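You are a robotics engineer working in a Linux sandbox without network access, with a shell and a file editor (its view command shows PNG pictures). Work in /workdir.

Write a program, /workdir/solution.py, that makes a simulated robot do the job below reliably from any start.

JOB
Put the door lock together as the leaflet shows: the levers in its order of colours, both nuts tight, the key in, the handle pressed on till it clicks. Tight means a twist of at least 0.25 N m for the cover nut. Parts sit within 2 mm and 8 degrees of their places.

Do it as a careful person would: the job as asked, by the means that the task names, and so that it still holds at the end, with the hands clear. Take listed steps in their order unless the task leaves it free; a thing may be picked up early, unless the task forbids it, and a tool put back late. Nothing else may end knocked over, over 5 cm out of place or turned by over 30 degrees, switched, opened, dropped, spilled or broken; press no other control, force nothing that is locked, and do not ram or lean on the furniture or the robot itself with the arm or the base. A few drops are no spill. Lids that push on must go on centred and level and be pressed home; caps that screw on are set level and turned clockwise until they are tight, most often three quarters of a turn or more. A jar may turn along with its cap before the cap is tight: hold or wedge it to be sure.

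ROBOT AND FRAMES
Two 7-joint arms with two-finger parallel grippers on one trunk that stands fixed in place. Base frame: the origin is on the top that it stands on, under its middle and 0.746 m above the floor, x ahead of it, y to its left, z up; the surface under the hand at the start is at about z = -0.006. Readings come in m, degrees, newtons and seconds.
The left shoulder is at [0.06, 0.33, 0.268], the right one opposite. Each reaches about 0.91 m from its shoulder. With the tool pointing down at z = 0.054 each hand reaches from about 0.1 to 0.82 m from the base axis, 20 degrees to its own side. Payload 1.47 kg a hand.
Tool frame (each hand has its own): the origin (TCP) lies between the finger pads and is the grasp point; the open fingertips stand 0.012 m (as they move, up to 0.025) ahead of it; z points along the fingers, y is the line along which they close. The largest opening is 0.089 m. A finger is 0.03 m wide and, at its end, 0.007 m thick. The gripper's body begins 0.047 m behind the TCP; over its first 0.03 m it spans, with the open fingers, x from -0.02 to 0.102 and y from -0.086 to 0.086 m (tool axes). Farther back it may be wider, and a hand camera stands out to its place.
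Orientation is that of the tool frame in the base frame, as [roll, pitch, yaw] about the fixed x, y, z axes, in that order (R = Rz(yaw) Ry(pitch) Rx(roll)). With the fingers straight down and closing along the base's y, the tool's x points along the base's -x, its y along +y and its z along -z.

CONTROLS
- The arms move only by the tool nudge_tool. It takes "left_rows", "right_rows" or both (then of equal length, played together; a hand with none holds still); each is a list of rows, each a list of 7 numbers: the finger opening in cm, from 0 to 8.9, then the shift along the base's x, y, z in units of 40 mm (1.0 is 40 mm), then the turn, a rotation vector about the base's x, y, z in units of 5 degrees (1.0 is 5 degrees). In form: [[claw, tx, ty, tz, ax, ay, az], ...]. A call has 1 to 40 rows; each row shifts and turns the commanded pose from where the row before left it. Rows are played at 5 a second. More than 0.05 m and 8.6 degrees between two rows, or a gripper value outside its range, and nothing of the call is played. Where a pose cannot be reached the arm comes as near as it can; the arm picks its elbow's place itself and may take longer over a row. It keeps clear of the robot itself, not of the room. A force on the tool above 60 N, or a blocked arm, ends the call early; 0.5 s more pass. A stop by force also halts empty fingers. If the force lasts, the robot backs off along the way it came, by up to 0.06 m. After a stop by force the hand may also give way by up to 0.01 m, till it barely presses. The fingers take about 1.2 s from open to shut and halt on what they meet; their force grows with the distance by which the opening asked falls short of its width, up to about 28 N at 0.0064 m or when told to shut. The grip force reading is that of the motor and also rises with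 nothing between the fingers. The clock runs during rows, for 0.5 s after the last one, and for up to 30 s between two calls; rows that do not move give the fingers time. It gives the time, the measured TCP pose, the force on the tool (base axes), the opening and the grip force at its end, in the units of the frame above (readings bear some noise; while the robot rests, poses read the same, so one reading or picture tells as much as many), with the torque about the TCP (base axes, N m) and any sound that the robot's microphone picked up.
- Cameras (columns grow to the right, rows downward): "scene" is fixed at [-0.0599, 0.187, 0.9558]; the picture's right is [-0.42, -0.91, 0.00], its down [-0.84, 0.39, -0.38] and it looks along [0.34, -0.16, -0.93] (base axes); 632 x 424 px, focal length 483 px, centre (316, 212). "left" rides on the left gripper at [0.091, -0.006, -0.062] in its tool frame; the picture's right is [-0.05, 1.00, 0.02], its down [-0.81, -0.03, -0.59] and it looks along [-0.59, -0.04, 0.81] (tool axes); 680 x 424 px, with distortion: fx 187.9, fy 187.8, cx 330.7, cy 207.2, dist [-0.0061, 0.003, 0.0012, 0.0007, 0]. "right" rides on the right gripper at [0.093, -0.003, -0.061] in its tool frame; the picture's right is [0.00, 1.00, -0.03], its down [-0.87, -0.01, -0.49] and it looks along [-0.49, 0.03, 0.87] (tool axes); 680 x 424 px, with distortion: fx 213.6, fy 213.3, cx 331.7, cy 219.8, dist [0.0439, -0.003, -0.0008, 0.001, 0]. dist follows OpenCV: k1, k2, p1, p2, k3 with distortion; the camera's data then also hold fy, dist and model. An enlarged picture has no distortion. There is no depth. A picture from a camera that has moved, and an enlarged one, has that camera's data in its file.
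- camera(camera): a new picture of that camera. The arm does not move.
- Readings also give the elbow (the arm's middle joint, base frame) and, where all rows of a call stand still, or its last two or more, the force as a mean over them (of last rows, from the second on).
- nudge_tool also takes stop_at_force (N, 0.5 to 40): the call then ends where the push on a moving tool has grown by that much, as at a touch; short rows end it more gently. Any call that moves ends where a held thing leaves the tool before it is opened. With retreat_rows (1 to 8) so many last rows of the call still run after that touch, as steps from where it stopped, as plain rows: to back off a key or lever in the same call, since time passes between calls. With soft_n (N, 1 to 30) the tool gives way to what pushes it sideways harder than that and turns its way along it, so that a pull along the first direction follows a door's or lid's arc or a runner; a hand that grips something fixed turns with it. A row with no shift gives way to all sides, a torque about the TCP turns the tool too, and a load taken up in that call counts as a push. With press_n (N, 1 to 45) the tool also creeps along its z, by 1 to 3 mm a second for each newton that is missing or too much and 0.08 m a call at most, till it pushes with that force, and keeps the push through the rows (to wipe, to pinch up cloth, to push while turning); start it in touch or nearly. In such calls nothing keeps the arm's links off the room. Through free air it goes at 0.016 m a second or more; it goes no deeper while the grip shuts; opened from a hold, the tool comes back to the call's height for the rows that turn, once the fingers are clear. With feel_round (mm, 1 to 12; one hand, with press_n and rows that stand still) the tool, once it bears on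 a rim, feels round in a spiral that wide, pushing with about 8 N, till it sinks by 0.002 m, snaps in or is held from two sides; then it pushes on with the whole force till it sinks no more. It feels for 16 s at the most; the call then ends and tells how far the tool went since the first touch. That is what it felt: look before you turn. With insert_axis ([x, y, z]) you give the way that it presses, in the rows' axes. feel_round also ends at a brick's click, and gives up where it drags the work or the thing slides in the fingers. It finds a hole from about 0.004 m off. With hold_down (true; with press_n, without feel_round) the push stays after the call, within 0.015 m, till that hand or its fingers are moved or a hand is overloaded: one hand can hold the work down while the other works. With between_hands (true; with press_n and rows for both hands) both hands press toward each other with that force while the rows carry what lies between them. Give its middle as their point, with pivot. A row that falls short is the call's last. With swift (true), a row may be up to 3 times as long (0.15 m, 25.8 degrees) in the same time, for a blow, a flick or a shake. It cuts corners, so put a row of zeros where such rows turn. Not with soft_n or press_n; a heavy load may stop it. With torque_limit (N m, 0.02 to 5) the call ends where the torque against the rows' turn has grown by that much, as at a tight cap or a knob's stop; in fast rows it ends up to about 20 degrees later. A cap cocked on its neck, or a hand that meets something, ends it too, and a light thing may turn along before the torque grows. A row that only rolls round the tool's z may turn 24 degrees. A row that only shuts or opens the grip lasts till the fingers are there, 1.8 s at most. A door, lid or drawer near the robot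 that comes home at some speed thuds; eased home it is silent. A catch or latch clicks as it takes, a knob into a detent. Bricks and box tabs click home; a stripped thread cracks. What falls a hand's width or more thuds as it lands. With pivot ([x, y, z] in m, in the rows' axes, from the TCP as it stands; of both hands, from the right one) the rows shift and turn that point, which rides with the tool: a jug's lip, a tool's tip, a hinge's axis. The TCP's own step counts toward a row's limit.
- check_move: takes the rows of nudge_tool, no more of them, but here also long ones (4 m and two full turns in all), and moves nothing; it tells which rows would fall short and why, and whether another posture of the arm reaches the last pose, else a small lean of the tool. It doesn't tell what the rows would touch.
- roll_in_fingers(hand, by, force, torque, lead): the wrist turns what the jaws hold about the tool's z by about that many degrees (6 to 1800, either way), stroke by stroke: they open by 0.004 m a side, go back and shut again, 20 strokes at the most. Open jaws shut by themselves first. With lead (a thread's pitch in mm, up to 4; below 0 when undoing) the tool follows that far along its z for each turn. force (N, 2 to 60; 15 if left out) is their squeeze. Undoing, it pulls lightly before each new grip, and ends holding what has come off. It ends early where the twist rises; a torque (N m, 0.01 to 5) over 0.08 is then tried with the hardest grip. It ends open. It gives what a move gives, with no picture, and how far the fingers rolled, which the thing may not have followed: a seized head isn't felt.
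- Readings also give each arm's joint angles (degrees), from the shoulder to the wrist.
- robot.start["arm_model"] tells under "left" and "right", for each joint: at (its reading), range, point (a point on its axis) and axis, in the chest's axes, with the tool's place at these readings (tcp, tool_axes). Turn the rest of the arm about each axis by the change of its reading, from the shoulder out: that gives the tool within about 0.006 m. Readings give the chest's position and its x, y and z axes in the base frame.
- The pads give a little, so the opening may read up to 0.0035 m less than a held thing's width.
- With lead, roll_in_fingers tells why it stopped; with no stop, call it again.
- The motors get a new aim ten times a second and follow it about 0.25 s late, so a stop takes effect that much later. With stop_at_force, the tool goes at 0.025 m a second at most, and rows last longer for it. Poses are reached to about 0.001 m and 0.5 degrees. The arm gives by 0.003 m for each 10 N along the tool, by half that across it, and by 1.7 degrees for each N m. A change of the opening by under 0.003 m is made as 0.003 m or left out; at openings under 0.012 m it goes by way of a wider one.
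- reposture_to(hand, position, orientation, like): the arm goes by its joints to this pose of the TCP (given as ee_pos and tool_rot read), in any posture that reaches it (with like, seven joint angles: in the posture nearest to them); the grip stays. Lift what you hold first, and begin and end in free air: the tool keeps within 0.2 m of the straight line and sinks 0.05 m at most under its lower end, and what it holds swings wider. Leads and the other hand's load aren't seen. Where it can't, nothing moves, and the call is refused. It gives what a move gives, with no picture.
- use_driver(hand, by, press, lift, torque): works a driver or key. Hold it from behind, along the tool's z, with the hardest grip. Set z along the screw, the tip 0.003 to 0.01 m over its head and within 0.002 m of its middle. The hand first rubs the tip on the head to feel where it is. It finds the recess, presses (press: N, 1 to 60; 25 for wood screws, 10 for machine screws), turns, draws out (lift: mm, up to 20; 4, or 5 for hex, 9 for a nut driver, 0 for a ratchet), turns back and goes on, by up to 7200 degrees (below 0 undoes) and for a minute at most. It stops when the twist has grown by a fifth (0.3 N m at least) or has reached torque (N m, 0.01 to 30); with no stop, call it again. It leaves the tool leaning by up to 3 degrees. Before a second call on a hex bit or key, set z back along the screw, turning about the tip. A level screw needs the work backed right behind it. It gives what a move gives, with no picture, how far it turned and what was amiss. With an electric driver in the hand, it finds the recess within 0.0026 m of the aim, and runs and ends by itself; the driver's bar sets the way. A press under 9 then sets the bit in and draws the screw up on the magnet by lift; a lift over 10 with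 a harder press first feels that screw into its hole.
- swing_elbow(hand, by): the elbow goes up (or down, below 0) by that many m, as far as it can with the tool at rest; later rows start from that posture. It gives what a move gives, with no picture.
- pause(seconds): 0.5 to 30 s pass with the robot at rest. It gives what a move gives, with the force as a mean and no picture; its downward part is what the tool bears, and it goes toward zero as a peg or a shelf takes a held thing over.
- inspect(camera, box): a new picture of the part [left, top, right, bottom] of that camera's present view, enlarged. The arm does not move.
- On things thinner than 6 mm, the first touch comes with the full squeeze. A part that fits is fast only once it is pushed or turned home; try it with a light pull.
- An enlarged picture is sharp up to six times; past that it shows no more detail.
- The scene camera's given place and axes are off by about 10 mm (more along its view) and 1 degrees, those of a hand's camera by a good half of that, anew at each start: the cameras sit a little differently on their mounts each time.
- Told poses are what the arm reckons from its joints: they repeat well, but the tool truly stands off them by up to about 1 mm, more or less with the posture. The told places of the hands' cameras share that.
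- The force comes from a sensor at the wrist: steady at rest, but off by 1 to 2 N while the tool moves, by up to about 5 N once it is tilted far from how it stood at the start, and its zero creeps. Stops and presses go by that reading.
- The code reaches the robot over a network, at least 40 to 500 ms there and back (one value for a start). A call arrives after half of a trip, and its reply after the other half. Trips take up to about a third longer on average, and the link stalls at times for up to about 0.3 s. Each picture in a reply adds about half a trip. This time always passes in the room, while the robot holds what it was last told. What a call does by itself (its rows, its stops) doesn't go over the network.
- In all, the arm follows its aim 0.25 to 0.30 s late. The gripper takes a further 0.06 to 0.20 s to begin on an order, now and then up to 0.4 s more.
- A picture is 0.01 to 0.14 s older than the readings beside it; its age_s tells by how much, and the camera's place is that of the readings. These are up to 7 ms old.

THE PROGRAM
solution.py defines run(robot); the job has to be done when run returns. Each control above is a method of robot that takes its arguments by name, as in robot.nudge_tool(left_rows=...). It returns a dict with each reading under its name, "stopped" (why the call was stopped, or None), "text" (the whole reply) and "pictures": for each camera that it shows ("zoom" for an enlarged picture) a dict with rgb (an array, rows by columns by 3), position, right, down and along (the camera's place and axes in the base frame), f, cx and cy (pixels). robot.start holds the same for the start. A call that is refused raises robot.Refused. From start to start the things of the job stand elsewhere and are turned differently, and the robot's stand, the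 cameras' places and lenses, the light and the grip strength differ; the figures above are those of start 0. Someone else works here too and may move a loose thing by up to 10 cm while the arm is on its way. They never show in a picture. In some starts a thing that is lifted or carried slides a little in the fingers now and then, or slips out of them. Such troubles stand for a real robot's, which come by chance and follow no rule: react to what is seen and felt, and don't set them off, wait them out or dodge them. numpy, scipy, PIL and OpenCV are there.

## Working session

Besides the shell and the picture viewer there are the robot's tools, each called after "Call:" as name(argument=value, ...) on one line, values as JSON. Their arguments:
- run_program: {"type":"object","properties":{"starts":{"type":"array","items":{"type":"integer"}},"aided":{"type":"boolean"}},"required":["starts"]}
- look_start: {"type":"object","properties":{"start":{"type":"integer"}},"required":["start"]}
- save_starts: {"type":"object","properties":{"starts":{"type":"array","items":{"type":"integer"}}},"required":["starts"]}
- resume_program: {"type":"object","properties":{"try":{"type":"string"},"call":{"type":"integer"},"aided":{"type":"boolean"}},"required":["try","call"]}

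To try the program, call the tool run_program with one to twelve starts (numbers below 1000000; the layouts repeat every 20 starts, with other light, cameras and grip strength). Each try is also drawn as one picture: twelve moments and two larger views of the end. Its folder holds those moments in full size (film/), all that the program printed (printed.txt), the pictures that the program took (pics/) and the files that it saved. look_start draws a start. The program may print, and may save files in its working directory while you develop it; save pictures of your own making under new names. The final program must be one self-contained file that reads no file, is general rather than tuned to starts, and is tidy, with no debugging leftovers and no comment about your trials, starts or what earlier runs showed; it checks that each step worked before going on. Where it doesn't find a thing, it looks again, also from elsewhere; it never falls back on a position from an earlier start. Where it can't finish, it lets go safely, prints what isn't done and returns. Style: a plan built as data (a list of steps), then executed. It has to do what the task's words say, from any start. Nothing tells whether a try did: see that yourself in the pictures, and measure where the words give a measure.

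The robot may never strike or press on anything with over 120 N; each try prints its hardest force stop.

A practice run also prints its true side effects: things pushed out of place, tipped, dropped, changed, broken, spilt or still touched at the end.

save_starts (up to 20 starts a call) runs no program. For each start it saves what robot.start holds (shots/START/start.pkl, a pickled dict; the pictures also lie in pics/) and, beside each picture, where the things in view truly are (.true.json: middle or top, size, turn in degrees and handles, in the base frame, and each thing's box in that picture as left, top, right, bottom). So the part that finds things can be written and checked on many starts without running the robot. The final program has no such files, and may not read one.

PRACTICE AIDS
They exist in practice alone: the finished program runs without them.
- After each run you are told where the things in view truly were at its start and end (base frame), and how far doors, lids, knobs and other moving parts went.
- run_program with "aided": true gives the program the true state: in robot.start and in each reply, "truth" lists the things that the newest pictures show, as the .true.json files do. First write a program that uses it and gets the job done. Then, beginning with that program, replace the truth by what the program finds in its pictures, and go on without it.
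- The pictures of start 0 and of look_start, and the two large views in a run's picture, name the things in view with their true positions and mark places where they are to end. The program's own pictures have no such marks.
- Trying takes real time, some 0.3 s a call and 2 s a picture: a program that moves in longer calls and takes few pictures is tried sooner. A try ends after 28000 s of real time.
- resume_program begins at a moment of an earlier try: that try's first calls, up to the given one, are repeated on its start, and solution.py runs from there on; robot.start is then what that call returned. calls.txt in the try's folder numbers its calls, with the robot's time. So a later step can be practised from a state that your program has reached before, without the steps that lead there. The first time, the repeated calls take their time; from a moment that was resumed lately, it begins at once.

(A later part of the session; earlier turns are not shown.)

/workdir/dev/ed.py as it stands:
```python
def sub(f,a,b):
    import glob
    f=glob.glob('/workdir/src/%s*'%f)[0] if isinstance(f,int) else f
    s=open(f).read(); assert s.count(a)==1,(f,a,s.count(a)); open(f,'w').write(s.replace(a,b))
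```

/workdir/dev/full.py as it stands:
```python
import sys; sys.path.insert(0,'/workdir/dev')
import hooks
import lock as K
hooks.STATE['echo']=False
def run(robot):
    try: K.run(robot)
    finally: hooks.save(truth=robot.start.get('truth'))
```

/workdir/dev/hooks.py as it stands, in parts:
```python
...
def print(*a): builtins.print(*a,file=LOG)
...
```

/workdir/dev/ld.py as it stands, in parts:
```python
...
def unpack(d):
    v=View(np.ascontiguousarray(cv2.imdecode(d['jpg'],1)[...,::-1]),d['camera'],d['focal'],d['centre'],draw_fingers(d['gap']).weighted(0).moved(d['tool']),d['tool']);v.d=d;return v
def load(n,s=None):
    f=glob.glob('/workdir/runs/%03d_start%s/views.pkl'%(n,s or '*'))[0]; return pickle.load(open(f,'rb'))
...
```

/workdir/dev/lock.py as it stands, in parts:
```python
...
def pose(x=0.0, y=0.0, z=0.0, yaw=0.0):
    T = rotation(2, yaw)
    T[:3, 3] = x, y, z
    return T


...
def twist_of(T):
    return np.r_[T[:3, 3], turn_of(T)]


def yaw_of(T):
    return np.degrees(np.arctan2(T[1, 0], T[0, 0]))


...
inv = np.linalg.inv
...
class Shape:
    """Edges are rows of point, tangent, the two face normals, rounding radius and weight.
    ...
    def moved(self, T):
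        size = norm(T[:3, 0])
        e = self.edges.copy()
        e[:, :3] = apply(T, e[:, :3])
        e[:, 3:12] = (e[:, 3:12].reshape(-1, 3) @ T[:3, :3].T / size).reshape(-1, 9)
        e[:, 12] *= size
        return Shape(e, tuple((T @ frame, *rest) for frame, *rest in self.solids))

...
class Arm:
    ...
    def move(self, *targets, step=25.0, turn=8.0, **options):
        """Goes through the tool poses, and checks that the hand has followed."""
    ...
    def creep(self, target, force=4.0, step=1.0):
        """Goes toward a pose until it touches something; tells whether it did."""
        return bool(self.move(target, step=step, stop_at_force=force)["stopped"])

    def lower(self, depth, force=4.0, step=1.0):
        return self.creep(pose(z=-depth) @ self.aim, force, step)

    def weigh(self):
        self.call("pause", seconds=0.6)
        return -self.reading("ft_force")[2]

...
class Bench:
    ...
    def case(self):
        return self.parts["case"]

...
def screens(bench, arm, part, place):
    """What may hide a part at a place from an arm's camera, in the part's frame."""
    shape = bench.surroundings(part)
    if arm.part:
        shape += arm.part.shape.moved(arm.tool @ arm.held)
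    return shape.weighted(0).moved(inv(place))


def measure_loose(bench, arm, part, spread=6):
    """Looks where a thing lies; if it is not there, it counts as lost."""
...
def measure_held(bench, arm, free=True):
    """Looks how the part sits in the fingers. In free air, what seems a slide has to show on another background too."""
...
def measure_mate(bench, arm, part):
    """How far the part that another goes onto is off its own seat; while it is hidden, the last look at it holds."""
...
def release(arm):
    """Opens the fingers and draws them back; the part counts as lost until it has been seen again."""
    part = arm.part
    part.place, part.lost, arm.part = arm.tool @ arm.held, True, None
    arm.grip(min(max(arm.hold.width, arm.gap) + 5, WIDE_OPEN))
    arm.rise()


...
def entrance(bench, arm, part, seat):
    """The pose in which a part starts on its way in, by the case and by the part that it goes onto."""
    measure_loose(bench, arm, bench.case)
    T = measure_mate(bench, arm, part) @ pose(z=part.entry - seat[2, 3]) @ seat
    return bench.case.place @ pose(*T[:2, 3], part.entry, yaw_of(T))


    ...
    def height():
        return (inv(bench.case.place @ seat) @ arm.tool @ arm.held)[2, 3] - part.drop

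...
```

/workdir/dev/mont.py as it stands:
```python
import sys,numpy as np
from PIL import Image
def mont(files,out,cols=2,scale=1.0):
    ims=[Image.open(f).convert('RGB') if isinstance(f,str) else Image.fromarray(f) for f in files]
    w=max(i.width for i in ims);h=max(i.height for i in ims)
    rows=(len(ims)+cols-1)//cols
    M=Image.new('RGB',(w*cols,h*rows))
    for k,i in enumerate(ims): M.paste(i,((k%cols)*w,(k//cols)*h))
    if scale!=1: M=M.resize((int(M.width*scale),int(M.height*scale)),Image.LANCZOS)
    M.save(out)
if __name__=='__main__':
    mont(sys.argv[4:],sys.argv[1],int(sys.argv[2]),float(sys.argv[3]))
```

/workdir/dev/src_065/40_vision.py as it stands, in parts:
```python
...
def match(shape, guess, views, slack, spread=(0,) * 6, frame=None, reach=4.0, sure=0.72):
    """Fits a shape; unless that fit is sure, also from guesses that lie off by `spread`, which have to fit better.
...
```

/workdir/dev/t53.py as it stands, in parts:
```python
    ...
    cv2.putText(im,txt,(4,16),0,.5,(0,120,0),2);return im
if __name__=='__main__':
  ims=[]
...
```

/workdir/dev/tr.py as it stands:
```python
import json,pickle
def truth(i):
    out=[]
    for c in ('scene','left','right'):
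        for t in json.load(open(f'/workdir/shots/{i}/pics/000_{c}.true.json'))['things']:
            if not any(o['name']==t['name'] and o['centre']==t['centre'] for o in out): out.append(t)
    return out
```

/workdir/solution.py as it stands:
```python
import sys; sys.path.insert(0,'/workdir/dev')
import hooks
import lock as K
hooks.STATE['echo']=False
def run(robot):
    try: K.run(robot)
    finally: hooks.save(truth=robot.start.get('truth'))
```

View /workdir/dev/a.png

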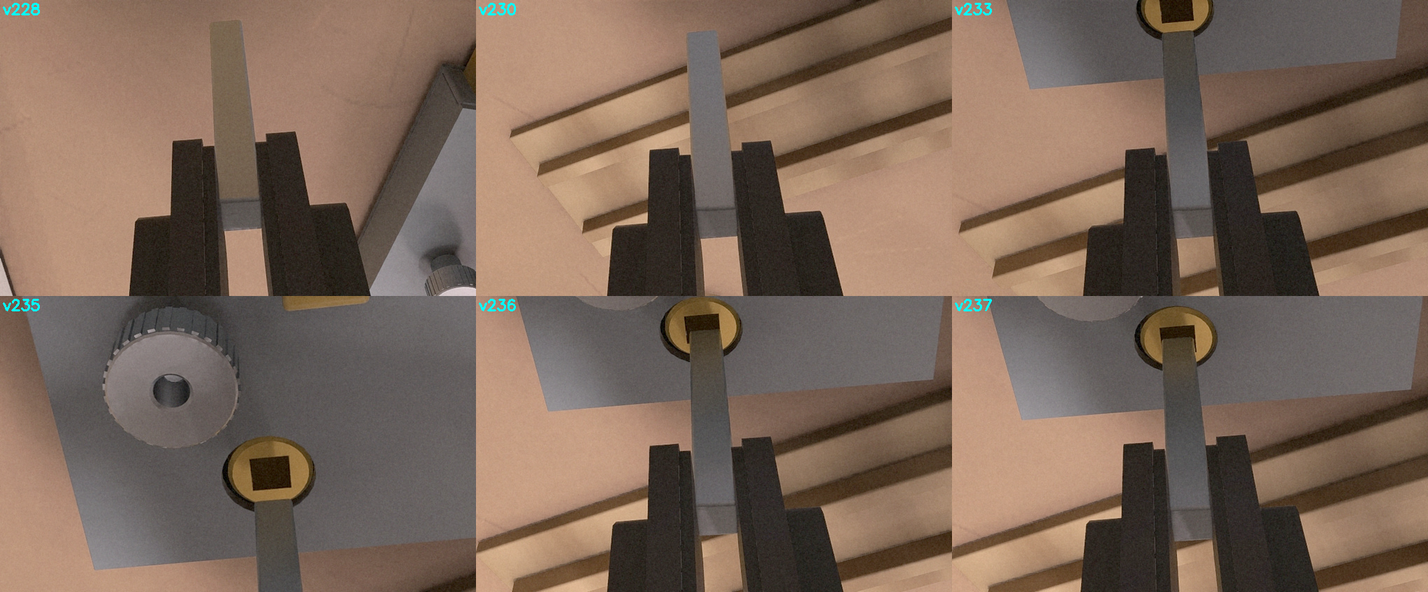

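```bash
cd /workdir && cat src/40_vision.py | sed -n 60,170p; python3 - <<'P'
import glob,re,numpy as np
for f in sorted(glob.glob('runs/0[456]*_start*/log.txt')):
    tag='';prev=None;out=[]
    for l in open(f):
        if l.startswith('== '): tag=l.split(' call')[0][3:];prev=np.zeros(6)
        if 'choose' in l.lower(): prev=np.zeros(6)
        m=re.match(r'\s+held \[(.*?)\]',l)
        if m:
            v=np.array(m[1].split(),float)
            if prev is not None and (np.abs(v-prev)[:3].max()>1.3 or np.abs(v-prev)[3:].max()>2.5): out.append('%s %s'%(tag[7:],np.round(v-prev,1).tolist()))
            prev=v
    if out and int(f[5:8])>=56: print(f[5:17],'|'.join(out)[:600])
P
```

```text
    p, t, w = Shape(edges[::stride], shape.solids).outline(eye)
    world = apply(T, p)
    keep = view.contains(view.project(world), 5) & ~view.screens.hides(world, view.camera[:3, 3], 1.0)
    p, t, w = p[keep], t[keep], w[keep] * stride
    if not len(p):
        return p, p, w, w, np.zeros((0, 5)), np.zeros((0, 5))
    m = unit(np.cross(t, eye - p))
    uv, ahead, aside = (view.project(apply(T, p + d)) for d in (0, 0.1 * t, 0.1 * m))
    along = unit(ahead - uv)
    across = along[:, ::-1] * (1, -1)
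    rate = ((aside - uv) * across).sum(1) * 10
    across, pixel = across * np.sign(rate)[:, None], 1 / np.abs(rate)
    n = int(np.clip(reach / np.median(pixel), 3, 60)) + 3
    steps = np.arange(-n, n + 1)
    grid = uv[:, None] + steps[:, None] * across[:, None]
    strips = [cv2.remap(view.tone, (grid + k * along[:, None]).astype(np.float32), None, cv2.INTER_LINEAR,
                        borderMode=cv2.BORDER_REPLICATE) for k in (-2, 0, 2)]
    mean = sum(strips) / 3
    slope = norm(mean[:, 2:] - mean[:, :-2]) / 2
    skew = norm(strips[2] - strips[0])[:, 2:-2] / 4
    left, mid, right = slope[:, :-2], slope[:, 1:-1], slope[:, 2:]
    peak = (mid > left) & (mid >= right)
    strength = peak * mid ** 2 / (mid ** 2 + 0.016 ** 2 + (2.5 * skew) ** 2) * (0.85 + 0.15 * np.tanh(mid / 0.1))
    offset = steps[2:-2] + peak * 0.5 * (left - right) / np.minimum(left - 2 * mid + right, -1e-9)
    best = np.arange(len(p))[:, None], np.argsort(-strength, axis=1)[:, :5]
    return p, m, w, pixel, offset[best] * pixel[:, None], strength[best]


def probe_all(shape, T, views, reach):
    return Probes(*map(np.concatenate, zip(*(probe(shape, T, view, reach) for view in views))))


@dataclass
class Fit:
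    """A measured pose, the share of the shape's edges that the pictures bear out, and how much of it shows."""
    pose: np.ndarray
    score: float = 0.0
    seen: float = 0.0
    size: float = 1.0


def ranked(fits):
    return sorted(fits, key=lambda found: -found.score)


def best_start(probes, J, reach, slack):
    """The shift and turn, on a coarse grid, that brings most probes onto an edge."""
    pick = slice(None, None, len(J) // 250 + 1)
    w, J = probes.weights[pick], J[pick] * slack
    gain, axes = np.linalg.eigh(J.T @ (J * w[:, None]) / w.sum())
    gain, axes = np.sqrt(np.maximum(gain[-3:], 1e-9)), axes[:, -3:]
    step = max(reach / 9, 0.2)
    spans = [np.arange(-n, n + 1) * step / g for g in gain for n in [int(min(0.7 * reach, 2.5 * g) / step)]]
    grid = np.stack(np.meshgrid(*spans), -1).reshape(-1, 3) @ axes.T
    bins = np.arange(-60, 61) * step / 3
    table = (probes.strengths[pick, :, None] * np.exp(-0.5 * ((probes.offsets[pick, :, None] - bins) / step) ** 2))
    index = np.clip(np.rint(grid @ J.T * 3 / step).astype(int) + 60, 0, 120)
    score = table.max(1)[np.arange(len(J)), index] @ w / w.sum() - 0.004 * norm(grid) ** 2
    return grid[score.argmax()] * slack, step


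def fit(shape, guess, views, slack, reach=3.0, stretch=1e-6):
    """Lays a shape's edges onto the pictures' edges.

    `slack` tells how far the guess may be off along and about the shape's axes, `stretch` how far its size.
    """
    slack = np.r_[slack, stretch]
    total = np.zeros(7)
    for stage, span in enumerate((reach, max(reach / 3, 1.0), 0.8)):
        probes = probe_all(shape.scaled(1 + total[6]), guess @ twist(total), views, span)
        if len(probes.points) < 12:
            return Fit(guess)
        p, m = probes.points, probes.normals
        J = np.c_[m, np.radians(np.cross(p, m)), (p * m).sum(1)]
        x, coarse = best_start(probes, J, reach, slack) if stage == 0 else (np.zeros(7), span / 3)
        fine = 0.1 + 0.5 * probes.pixel
        for blur in np.geomspace(1.5 * coarse, 0.03, 8):
            offset, belief = probes.nearest(J @ x, fine + blur)
            w = belief * probes.weights / (fine + blur) ** 2 / 8
            x = np.linalg.solve(J.T @ (J * w[:, None]) + np.diag(slack ** -2), J.T @ (w * offset) - total / slack ** 2)
        total += x
    belief = probes.nearest(J @ x, 1.6 * fine)[1]
    return Fit(guess @ twist(total), belief @ probes.weights / probes.weights.sum(), probes.weights.sum(), 1 + total[6])


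def match(shape, guess, views, slack, spread=(0,) * 6, frame=None, reach=4.0, sure=0.72):
    """Fits a shape; unless that fit is sure, also from guesses that lie off by `spread`, which have to fit better.

    Slack and spread go by the axes of `frame`, or else by the base's axes through the shape's middle.
    """
    def merit(found):
        off = twist_of(inv(frame) @ found.pose) / slack
        return found.score - 0.015 * np.log1p(off @ off) * max(50 / (found.seen + 1), 1) ** 2

    frame = pose(*apply(guess, shape.middle)) if frame is None else frame
    shape = shape.moved(inv(frame) @ guess)
    best = fit(shape, frame, views, slack, reach)
    if best.seen and best.score < sure:
        starts = itertools.product(*({-off, 0, off} for off in spread))
        other = max((fit(shape, frame @ twist(start), views, slack, reach) for start in starts), key=merit)
        for _ in range(2):
            other = fit(shape, other.pose, views, slack, reach)
            best = other if merit(other) > merit(best) + 0.03 else best
    return replace(best, pose=best.pose @ inv(frame) @ guess)
056_start111 first lever [-0.4, -0.1, 1.5, 0.1, -0.8, -0.4]|key [1.9, -0.0, 0.3, -0.0, -10.4, -0.3]|key [-1.0, -0.1, 0.0, -0.2, 9.4, -0.1]|key [1.6, 0.1, 0.1, 0.1, -10.2, -6.1]|key [-2.0, 0.1, -0.2, -0.1, 2.3, -0.0]|key [0.3, -0.2, 0.0, -0.3, 8.4, 5.9]|key [1.8, 0.0, 0.3, 0.2, -9.8, -0.2]|key [1.8, 0.1, 0.3, 0.2, -10.8, -6.0]|key [-2.8, 0.3, -1.2, 0.4, 8.4, 0.1]|key [2.6, 0.3, 0.6, -0.8, -10.0, 6.4]|key [-4.6, -0.0, -0.7, -0.5, -0.3, -0.2]|key [1.6, 0.1, 0.2, 0.4, -1.6, 0.1]|key [-1.3, -0.0, -0.1, 0.3, 9.7, 0.2]|key [4.3, 0.1, 0.4, 0.5, -8.8, -5.8]|key [-2.6, -0.1, -1.0, -0.8, 8.4, 6.0]|key [0.7, 0.0, 1.4,
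056_start112 first lever [1.1, 0.4, -0.8, -0.1, -0.5, 5.2]|second lever [1.8, 0.2, 0.8, -0.0, -1.0, 0.2]|third lever [2.6, 0.1, 0.7, -0.0, -0.2, -0.1]|spacer [1.5, -0.0, 1.0, -0.0, -0.4, 0.0]|spacer [1.9, -0.0, -0.5, -0.0, -0.9, -0.0]|first nut [1.4, -0.1, -0.0, -0.1, -0.3, 0.0]|key [3.0, -0.0, -0.1, 0.2, 2.2, -0.1]|spindle [1.6, -0.0, -0.5, 0.2, -1.4, -0.0]|spindle [2.4, 0.0, -0.4, 0.1, -0.8, 0.0]|spindle [-2.3, 0.0, 0.1, 0.2, 1.6, -0.0]|spindle [-0.2, -0.2, -0.1, -0.4, 9.6, -0.1]|rose [0.4, -0.0, 1.6, 0.0, -0.7, 0.0]|rose [-0.4, -0.0, -1.6, -0.0, -0.1, -0.0]
056_start113 spring [1.3, -0.0, 0.1, 0.0, -0.0, -0.7]
056_start127 latch bolt [-0.1, 0.2, -1.9, -0.2, 0.4, -0.1]|first lever [0.6, -0.1, -1.6, -0.1, -0.1, -5.4]|rose [-0.0, 0.0, 1.3, -0.0, -0.7, -0.0]
056_start128 first lever [-0.8, -0.2, 1.5, -0.0, -0.8, 0.5]|second lever [-1.2, -0.2, 1.3, -0.0, -0.6, 0.5]|third lever [-0.7, -0.2, 1.4, 0.0, -0.6, 0.2]|rose [-0.3, 0.0, 2.1, 0.0, -0.8, 0.0]
057_start130 spring [0.0, -0.0, -2.7, -0.0, 0.0, 0.4]|spring [0.8, 0.0, 3.2, -0.1, 0.2, 0.3]|first lever [2.2, 0.2, 0.2, 0.0, -0.3, -0.3]|third lever [1.9, 0.2, 0.2, -0.0, -0.1, 0.7]
057_start134 follower [-0.1, -0.1, 0.6, 0.5, -1.6, -7.1]|follower [1.5, 0.2, -2.1, -0.8, 1.5, 6.7]|follower [-0.2, -0.6, -0.5, -0.1, 0.5, -5.3]|dead bolt [1.9, 0.2, -1.1, 0.2, -0.2, -0.0]|first lever [-0.1, -0.3, 3.2, -0.0, -0.4, 0.2]
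058_start110 second lever [2.4, 0.2, 0.5, -0.0, -0.6, 0.4]|second lever [1.3, -0.2, 1.8, 0.1, -0.7, -0.2]|second nut [0.6, 0.0, -1.8, -0.0, -0.2, 0.1]
058_start111 second lever [1.5, 0.2, 0.4, -0.0, -0.4, 0.5]|rose [-0.7, 0.1, 1.4, 0.0, -0.5, -0.0]
058_start113 first lever [-0.5, -0.1, 1.5, 0.0, -0.5, 0.1]|first nut [1.9, -0.3, 0.9, 0.1, -2.6, 0.0]|first nut [-1.6, -0.0, -1.3, -0.4, 1.4, 0.0]
058_start114 spring [0.1, 0.0, -0.2, -0.3, -8.2, 0.4]|first lever [-2.0, -0.1, 0.8, -0.0, -0.5, -0.2]|fourth lever [-1.6, -0.0, 1.2, -0.0, -0.5, -0.2]|spacer [-1.0, -0.1, 1.4, 0.0, -0.8, -0.0]|rose [0.2, -0.1, 1.4, -0.1, -0.5, 0.0]
058_start117 follower [-0.2, 0.1, -1.8, -0.0, 0.2, -0.3]|follower [0.9, -0.1, 1.5, 0.4, -0.3, 0.2]|first lever [2.1, 0.8, -1.3, -0.0, 0.1, 5.8]|fourth lever [1.7, -0.2, 0.4, -0.0, -0.5, 0.0]|key [1.6, -0.0, -0.7, 0.4, 0.8, -0.0]|key [1.9, 0.0, -0.3, -0.1, 0.9, 0.3]|handle [0.5, 0.1, -0.4, 0.1, -3.6, -0.1]
058_start119 second lever [1.4, 0.1, 0.5, 0.0, -0.2, -0.2]|second lever [0.9, -0.4, 2.0, -0.1, -1.4, 0.3]|third lever [-0.2, -0.1, 1.5, -0.1, -0.7, 0.4]|fourth lever [-0.2, -0.0, 1.6, 0.0, -0.6, -0.3]|rose [0.5, -0.0, 1.5, -0.0, -0.4, 0.0]|handle [-1.3, -0.0, -2.0, -0.0, -1.2, 0.2]
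059_start111 spindle [-0.2, -0.3, 0.4, -0.2, 0.5, 5.2]|spindle [-0.1, 0.1, 0.0, 0.1, -0.1, -5.9]|rose [-0.4, 0.2, 1.9, 0.1, -0.7, -0.0]
060_start140 dead bolt [-1.4, -0.0, -0.9, -0.1, -0.6, 0.5]|third lever [-0.9, 0.2, 3.4, -0.1, -0.7, 0.0]
060_start142 rose [-0.3, 0.0, 1.8, 0.0, -0.4, 0.0]
060_start147 first lever [0.6, 0.6, -0.4, -0.2, 0.2, 3.3]|second lever [1.4, 0.2, 0.8, 0.1, -0.8, 0.5]|third lever [1.6, 0.4, 0.2, -0.0, -0.4, -0.0]|fourth lever [1.7, 0.2, 0.6, -0.1, -1.1, 0.6]|rose [-0.0, -0.2, 1.6, -0.0, -0.6, 0.0]|handle [-0.8, -0.0, -1.3, 0.4, -0.9, -0.0]
060_start148 first lever [0.8, -0.1, 1.4, 0.1, -0.5, 0.2]|second lever [0.6, -0.1, 1.4, -0.0, -0.5, 0.1]|third lever [-0.5, -0.1, 1.6, -0.0, -0.6, -0.1]|fourth lever [0.2, -0.2, 1.6, -0.0, -0.7, 0.4]|rose [0.6, 0.1, 1.6, 0.0, -0.5, 0.0]
060_start155 follower [0.4, 0.1, -1.4, -0.0, 0.5, -0.5]|spring [-0.2, -0.0, 0.2, -0.2, 7.8, -0.4]|rose [0.3, -0.1, 1.3, -0.2, -0.2, -0.0]|handle [-1.4, 0.1, 0.1, -0.0, -0.8, 0.2]|handle [1.4, -0.1, 1.2, -0.1, -0.4, -0.1]
060_start156 first lever [-1.0, 0.0, -1.1, -0.1, 0.1, 6.7]|first lever [-1.3, -0.3, 0.2, 0.0, -0.7, -7.0]|third lever [1.9, 0.1, 0.2, -0.0, -0.7, -0.2]|spacer [-0.1, 0.1, 1.3, -0.0, -0.6, 0.0]|cover [0.4, -0.1, -0.1, -1.0, -2.6, 1.1]|rose [0.0, 0.1, 1.4, 0.0, -0.6, 0.0]
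065_start141 first lever [1.9, 0.2, 0.3, 0.0, -0.2, -0.1]|rose [0.8, -0.1, 1.3, 0.0, -0.8, 0.1]
065_start143 spring [-0.3, 0.0, -0.1, -0.1, 8.0, -0.6]|dead bolt [0.8, -0.0, -2.4, 0.2, -0.3, -0.3]|third lever [2.1, 0.1, 0.4, 0.0, -0.6, 0.5]|fourth lever [0.2, -0.1, 1.7, -0.0, -0.9, 0.4]|fourth lever [0.9, 0.5, 1.7, 0.2, -1.4, -0.4]
065_start144 second lever [0.2, -0.1, 1.6, -0.0, -0.8, 0.2]
065_start145 follower [-0.2, 0.2, -1.5, -0.3, 0.4, 0.2]|follower [-1.4, 0.2, 1.3, 0.2, 0.6, -0.4]|follower [1.4, -0.2, 1.1, -0.2, -1.8, 0.1]|first lever [3.3, 0.2, 0.3, -0.0, -0.1, -0.2]|third lever [1.6, 0.3, 0.4, -0.0, -0.5, -0.3]|rose [-0.0, 0.0, 1.6, -0.0, -0.5, 0.0]
065_start158 spring [-1.5, 0.0, -0.5, -0.2, -0.2, -0.1]|dead bolt [-0.0, 0.2, -2.1, 0.5, -0.5, -0.3]|dead bolt [0.7, 0.1, -1.9, 0.4, -0.7, -0.3]|second lever [-0.0, -0.2, 1.7, -0.0, -1.0, -0.2]|third lever [0.7, 0.0, 1.5, -0.0, -0.7, -0.3]|fourth lever [1.6, -0.3, 0.1, 0.1, 0.5, -5.1]|spacer [-0.8, -0.1, 2.0, 0.0, -0.6, 0.0]
065_start160 third lever [-0.1, -0.1, 1.6, 0.1, -0.6, 0.2]|fourth lever [-1.8, -0.0, 2.0, 0.3, -0.8, -0.1]|rose [0.4, 0.1, 1.7, 0.1, -0.7, -0.0]
068_start146 spring [-1.5, -0.0, -1.0, -0.3, -0.0, -0.3]|fourth lever [2.0, 0.2, 0.8, 0.0, -0.1, 0.4]|spindle [0.1, 0.2, 1.5, -0.5, 0.7, 0.1]
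068_start150 latch bolt [-1.0, 0.1, -1.3, 0.9, 2.6, 0.6]|key [-2.1, 0.0, 0.6, 0.2, -3.1, 0.1]|spindle [2.0, 0.1, -1.0, -0.1, -2.0, 0.2]|rose [1.7, 0.1, 1.4, 0.0, -0.5, 0.0]
068_start163 third lever [1.6, 0.0, 0.6, -0.0, -0.6, 0.3]|cover [5.3, -0.3, -0.8, -0.6, -0.5, 0.3]|cover [-5.0, 0.1, -0.1, -0.0, 2.1, -0.3]|rose [-0.2, -0.0, 1.5, -0.0, -0.6, 0.0]
068_start164 cover [-1.3, -0.0, 0.2, 0.3, 0.2, 0.0]|rose [1.1, 0.1, 1.6, 0.1, -0.5, -0.0]
068_start178 latch bolt [1.2, 0.2, -1.4, -0.3, 0.6, -0.2]|second lever [1.4, 0.3, 0.9, -0.0, -0.6, 0.2]|fourth lever [1.7, 0.5, -0.3, -0.0, 0.0, 1.3]
```

```bash
cd /workdir/dev && export OMP_NUM_THREADS=1 && cat > t81.py <<'P'
from ld import *
import re,sys
def held_views(run,s):
    """(fit index, view index) of the first single-view held fits"""
    D=load(run,s); out=[]; last=-1
    for i,F in enumerate(D['fits']):
        ns=[n for n in F['views'] if n is not None]
        if ns: last=max(last,max(ns))
        else:
            last+=1; out.append((i,last))
    return D,out
def toolview(D,n):
    v=unpack(D['views'][n]); return replace(v,camera=inv(v.tool)@v.camera,screens=v.screens.moved(inv(v.tool)))
if __name__=='__main__':
  for run,s in [(68,150),(56,112),(58,117),(68,146),(68,163),(68,164)]:
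    D,H=held_views(run,s); first={}
    for i,n in H:
        F=D['fits'][i]
        if F['name'] not in('key','spindle') or D['views'][n]['gap']>10: continue
        (slack,spread,frame,reach),_=F['args']; shape=Shape(F['shape'].edges.astype(float),F['shape'].solids)
        guess,frame=first.setdefault(F['name'],(F['guess'],frame)); v=toolview(D,n)
        a=match(shape,guess,[v],slack,spread,frame,3)
        b=match(shape,guess,[v],(1.5,.3,1.5,.5,1.5,1),(4,0,4,0,8,6),frame,3,sure=1)
        o=lambda f:'%.2f %s'%(f.score,twist_of(inv(frame)@f.pose@inv(guess)@frame).round(1))
        print(run,s,n,F['name'],o(F['fit']),'|',o(b))
P
python3 t81.py
```

```text
68 150 210 key 0.52 [-0.1  0.2 -0.   0.1  0.2 -0. ] | 0.51 [-0.4  0.1  0.9  0.1 -0.8 -0. ]
68 150 211 key 0.77 [-2.6  0.3  0.3  0.1 -3.1  0.4] | 0.74 [-0.4  0.1  1.8  0.3 -1.7  0. ]
68 150 212 key 0.72 [-2.2  0.2  0.6  0.2 -2.9  0.1] | 0.66 [-0.3  0.1  1.   0.2 -0.9 -0. ]
68 150 215 key 0.68 [-2.3  0.2  0.5  0.2 -2.9  0.2] | 0.73 [ 5.7  0.1  3.9 -0.1 -9.6  0.2]
68 150 228 spindle 0.74 [ 2.1  0.1 -0.2 -0.1 -1.9  0.1] | 0.74 [ 1.6  0.1 -1.  -0.1 -1.7  0.1]
68 150 229 spindle 0.77 [ 2.   0.1 -0.2 -0.1 -2.   0.2] | 0.77 [ 1.6  0.1 -1.2 -0.1 -1.6  0.1]
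68 150 230 spindle 0.70 [ 2.   0.1 -0.3 -0.3 -2.   0.2] | 0.69 [ 1.6  0.1 -0.9 -0.2 -1.9  0.1]
68 150 233 spindle 0.79 [ 1.9  0.1 -0.3 -0.2 -2.1  0.3] | 0.77 [ 1.5  0.1 -0.8 -0.1 -2.1  0.1]
68 150 236 spindle 0.74 [ 1.5  0.  -0.3 -0.7 -1.4  0.2] | 0.77 [ 4.3 -0.1 -3.8 -0.6 -0.5 -0.2]
68 150 237 spindle 0.75 [ 1.6  0.1 -0.3 -0.6 -1.9  0.3] | 0.83 [ 2.1  0.1 -3.8 -0.4  2.1 -0. ]
68 150 247 spindle 0.75 [ 37.1  -0.3   1.8 126.8   1.4 126.3] | 0.45 [-0.6  0.1  0.6 -0.1  0.7  0.2]
68 150 248 spindle 0.77 [ 37.    0.1   1.9 126.9   2.1 126.8] | 0.40 [ 0.2  0.1  0.2 -0.1 -0.2  0.1]
68 150 252 spindle 0.85 [ -0.8   0.    0.8   0.1  -0.3 180. ] | 0.85 [-0.7  0.   0.9  0.1  0.2  0.1]
68 150 255 spindle 0.82 [  -0.8    0.     0.8   -0.2    0.1 -180. ] | 0.83 [-0.7  0.1  0.9  0.   0.2  0.1]
58 117 248 key 0.59 [ 1.5  0.  -0.2  0.2  0.5 -0. ] | 0.57 [ 1.   0.1 -0.8  0.3  0.4 -0. ]
58 117 249 key 0.58 [ 1.6 -0.  -0.2  0.4  0.8 -0. ] | 0.56 [ 0.4  0.1 -0.1  0.3 -0.5  0. ]
58 117 250 key 0.61 [ 2.8  0.  -0.3  0.3  0.7  0. ] | 0.58 [ 1.5  0.2 -0.6  0.2 -0.6  0. ]
58 117 251 key 0.58 [ 3.5  0.  -0.5  0.3  1.7  0.3] | 0.51 [ 1.5  0.2 -0.6  0.1 -0.5  0.1]
58 117 254 key 0.65 [ 3.5  0.1 -0.6  0.1  1.8  0.4] | 0.77 [  5.1  -0.3  -0.7  -1.4 -10.5  -6. ]
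58 117 257 key 0.66 [ 3.3  0.2 -0.6 -0.   2.5  0.5] | 0.63 [ 0.6  0.  -1.   0.1 -0.3 -0. ]
58 117 258 key 0.55 [ 3.   0.2 -0.7  0.   2.5  0.5] | 0.31 [-1.1  0.2  1.5  0.1  0.7  0. ]
58 117 265 spindle 0.82 [-0.1 -0.  -0.   0.1  0.2  0.1] | 0.82 [-0.2 -0.  -0.1  0.1  0.1  0.1]
58 117 266 spindle 0.73 [-0.2 -0.2 -0.1  0.4  0.   0.1] | 0.72 [-0.5 -0.2 -0.3  0.4 -0.1  0. ]
58 117 269 spindle 0.84 [-0.3 -0.3 -0.2  0.4  0.1 -0.1] | 0.82 [-0.7 -0.2 -0.5  0.2 -0.1 -0.3]
68 146 196 key 0.57 [-0.   0.1  0.  -0.   0.5  0.2] | 0.56 [0.  0.1 0.1 0.1 0.5 0.1]
68 146 197 key 0.65 [ 0.   0.2 -0.1  0.1  0.5  0.3] | 0.66 [-0.2  0.1 -0.2  0.2  0.4  0.1]
68 146 200 key 0.74 [-0.1  0.3 -0.1 -0.1  0.5  0.3] | 0.75 [-0.3  0.2 -0.4  0.   0.4  0.1]
68 146 217 spindle 0.83 [ 0.1  0.2 -0.  -0.5  0.7  0.1] | 0.82 [-0.1  0.2 -0.1 -0.4  0.6  0.1]
68 146 218 spindle 0.79 [-0.   0.2 -0.  -0.4  0.6  0.1] | 0.79 [-0.3  0.2 -0.3 -0.3  0.4  0.1]
68 146 221 spindle 0.84 [ 0.   0.2 -0.1 -0.4  0.6  0. ] | 0.83 [-1.8  0.3 -1.8 -0.3 -0.4  0.2]
68 163 191 key 0.53 [ 0.9  0.  -0.1  0.3  0.5 -0. ] | 0.50 [ 0.4  0.  -0.6  0.4  0.3 -0.1]
68 163 192 key 0.83 [ 0.9  0.  -0.1  0.4  0.6 -0.1] | 0.85 [ 0.7  0.1 -0.2  0.2  0.5 -0. ]
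68 163 195 key 0.71 [ 0.9 -0.1 -0.2  0.4  0.7 -0.2] | 0.71 [ 0.3  0.1 -0.1  0.1 -0.1  0. ]
68 163 208 spindle 0.66 [-0.4  0.2  0.   0.4  0.8  0.1] | 0.66 [-0.3  0.2  0.1  0.4  0.8  0.1]
68 163 209 spindle 0.72 [ 0.9 -0.2  0.   0.6  1.3 -0. ] | 0.76 [-1.5  0.1 -2.3  0.6 -0.   0.2]
68 163 210 spindle 0.76 [ 0.9 -0.4 -0.1  0.9  1.3 -0.3] | 0.74 [-1.6  0.  -2.3  0.6 -0.1 -0.1]
68 163 213 spindle 0.76 [ 0.9 -0.4 -0.1  0.7  1.4 -0.1] | 0.71 [ 0.1  0.  -0.7  0.1  0.8  0.1]
68 164 196 key 0.63 [ 0.   0.1 -0.1  0.2  1.4 -0. ] | 0.64 [-0.3  0.1 -0.4  0.2  1.2 -0. ]
68 164 197 key 0.71 [ 0.1  0.1 -0.1  0.2  1.4 -0. ] | 0.79 [-0.1  0.1 -0.3  0.2  1.2 -0. ]
68 164 198 key 0.81 [ 0.1  0.1 -0.   0.3  1.2 -0. ] | 0.79 [-0.3  0.1 -0.3  0.3  0.9 -0. ]
68 164 201 key 0.76 [ 1.7 -0.4  0.2 -0.2 -6.6 -0.6] | 0.75 [ 1.6 -0.4  0.  -0.3 -6.8 -0.5]
68 164 202 key 0.72 [0.3 0.3 0.1 0.  1.5 0.2] | 0.77 [ 0.3  0.2  0.   0.3  1.5 -0. ]
68 164 215 spindle 0.79 [-0.6 -0.2 -0.  -0.1  0.4  0.1] | 0.79 [-0.6 -0.2 -0.  -0.1  0.4  0.1]
68 164 216 spindle 0.80 [-0.7 -0.3 -0.  -0.   0.3  0.1] | 0.79 [-0.7 -0.2  0.  -0.1  0.3  0.1]
68 164 219 spindle 0.85 [-0.8 -0.3 -0.   0.   0.   0.1] | 0.83 [-0.8 -0.2 -0.1 -0.1  0.   0. ]
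```

```bash
cd /workdir/dev && export OMP_NUM_THREADS=1 && python3 - <<'P'
from ed import sub
sub(70,'''def entrance(bench, arm, part, seat):
    """The pose in which a part starts on its way in, by the case and by the part that it goes onto."""
    measure_loose(bench, arm, bench.case)
    T = measure_mate(bench, arm, part) @ pose(z=part.entry - seat[2, 3]) @ seat
    return bench.case.place @ pose(*T[:2, 3], part.entry, yaw_of(T))
''','''def line_up(bench, arm, part, seat, height):
    """Holds a part at some height over its entry, going by the case and by the part that it goes onto."""
    measure_held(bench, arm)
    measure_loose(bench, arm, bench.case)
    T = measure_mate(bench, arm, part) @ pose(z=part.entry - seat[2, 3]) @ seat
    arm.move(pose(z=height) @ bench.case.place @ pose(*T[:2, 3], part.entry, yaw_of(T)) @ inv(arm.held))
''')
sub(70,'''    for height in (15, 3):
        measure_held(bench, arm)
        arm.move(pose(z=height) @ entrance(bench, arm, part, seat) @ inv(arm.held))
    return seat
''','''    line_up(bench, arm, part, seat, 15)
    return seat
''')
sub(70,'"""Brings the held part just over its entry;','"""Brings the held part over its entry;')
sub(70,'''    """Lowers the held part into its seat, feeling round for it if it bears on a rim."""
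''','''    """Lowers the held part into its seat, feeling round for it if it bears on a rim.

    A shaft that touches too early has slid down in the fingers, which the camera hardly sees.
    """
''')
sub(70,'''    tare = arm.weigh()
    if arm.lower(height() + 2) and height() > 3.5:
        measure_held''','''    tare = arm.weigh()
    line_up(bench, arm, part, seat, 3)
    if arm.lower(height() + 2) and height() > 3.5:
        early = height() + seat[2, 3] - part.entry
        if part.socketed and early > 1.5:
            arm.held = arm.held @ pose(z=-early)
        measure_held''')
sub(70,"        arm.creep(start, 5, 3)\n        release(arm)","        arm.creep(pose(z=-20) @ start, 5, 3)\n        release(arm)")
P
grep -n "entrance" ../src/*.py *.py | grep -v "^lock.py\|^t[0-9]" | head; cd ..; ./build.sh; sed -n '/^def lift/,/^def release/p' src/70_steps.py
```

```text
e4.py:146:a=s.index('def pick(bench'); b=s.index('def entrance')
def lift(arm, tare):
    """Lifts the held part clear, also of an arm's base, unless something that it is caught in comes up with it."""
    part, start = arm.part, arm.aim
    way = min(from_base(apply(start @ arm.held, part.shape.sample(200))), key=norm)
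    aside = unit(way) * max(BASE_ROOM - norm(way), 0)
    arm.move(pose(*aside, 6) @ start, pose(*aside, 45) @ start, step=8)
    if arm.weigh() - tare > part.weight + 0.8:
        arm.creep(pose(z=-20) @ start, 5, 3)
        release(arm)
        raise Setback(f"the {part.name} is caught")
    arm.rise()


def release(arm):
```

```bash
cd /workdir; cp dev/full.py solution.py; cd dev && python3 -c "import hooks"
```

```text
(no output)
```

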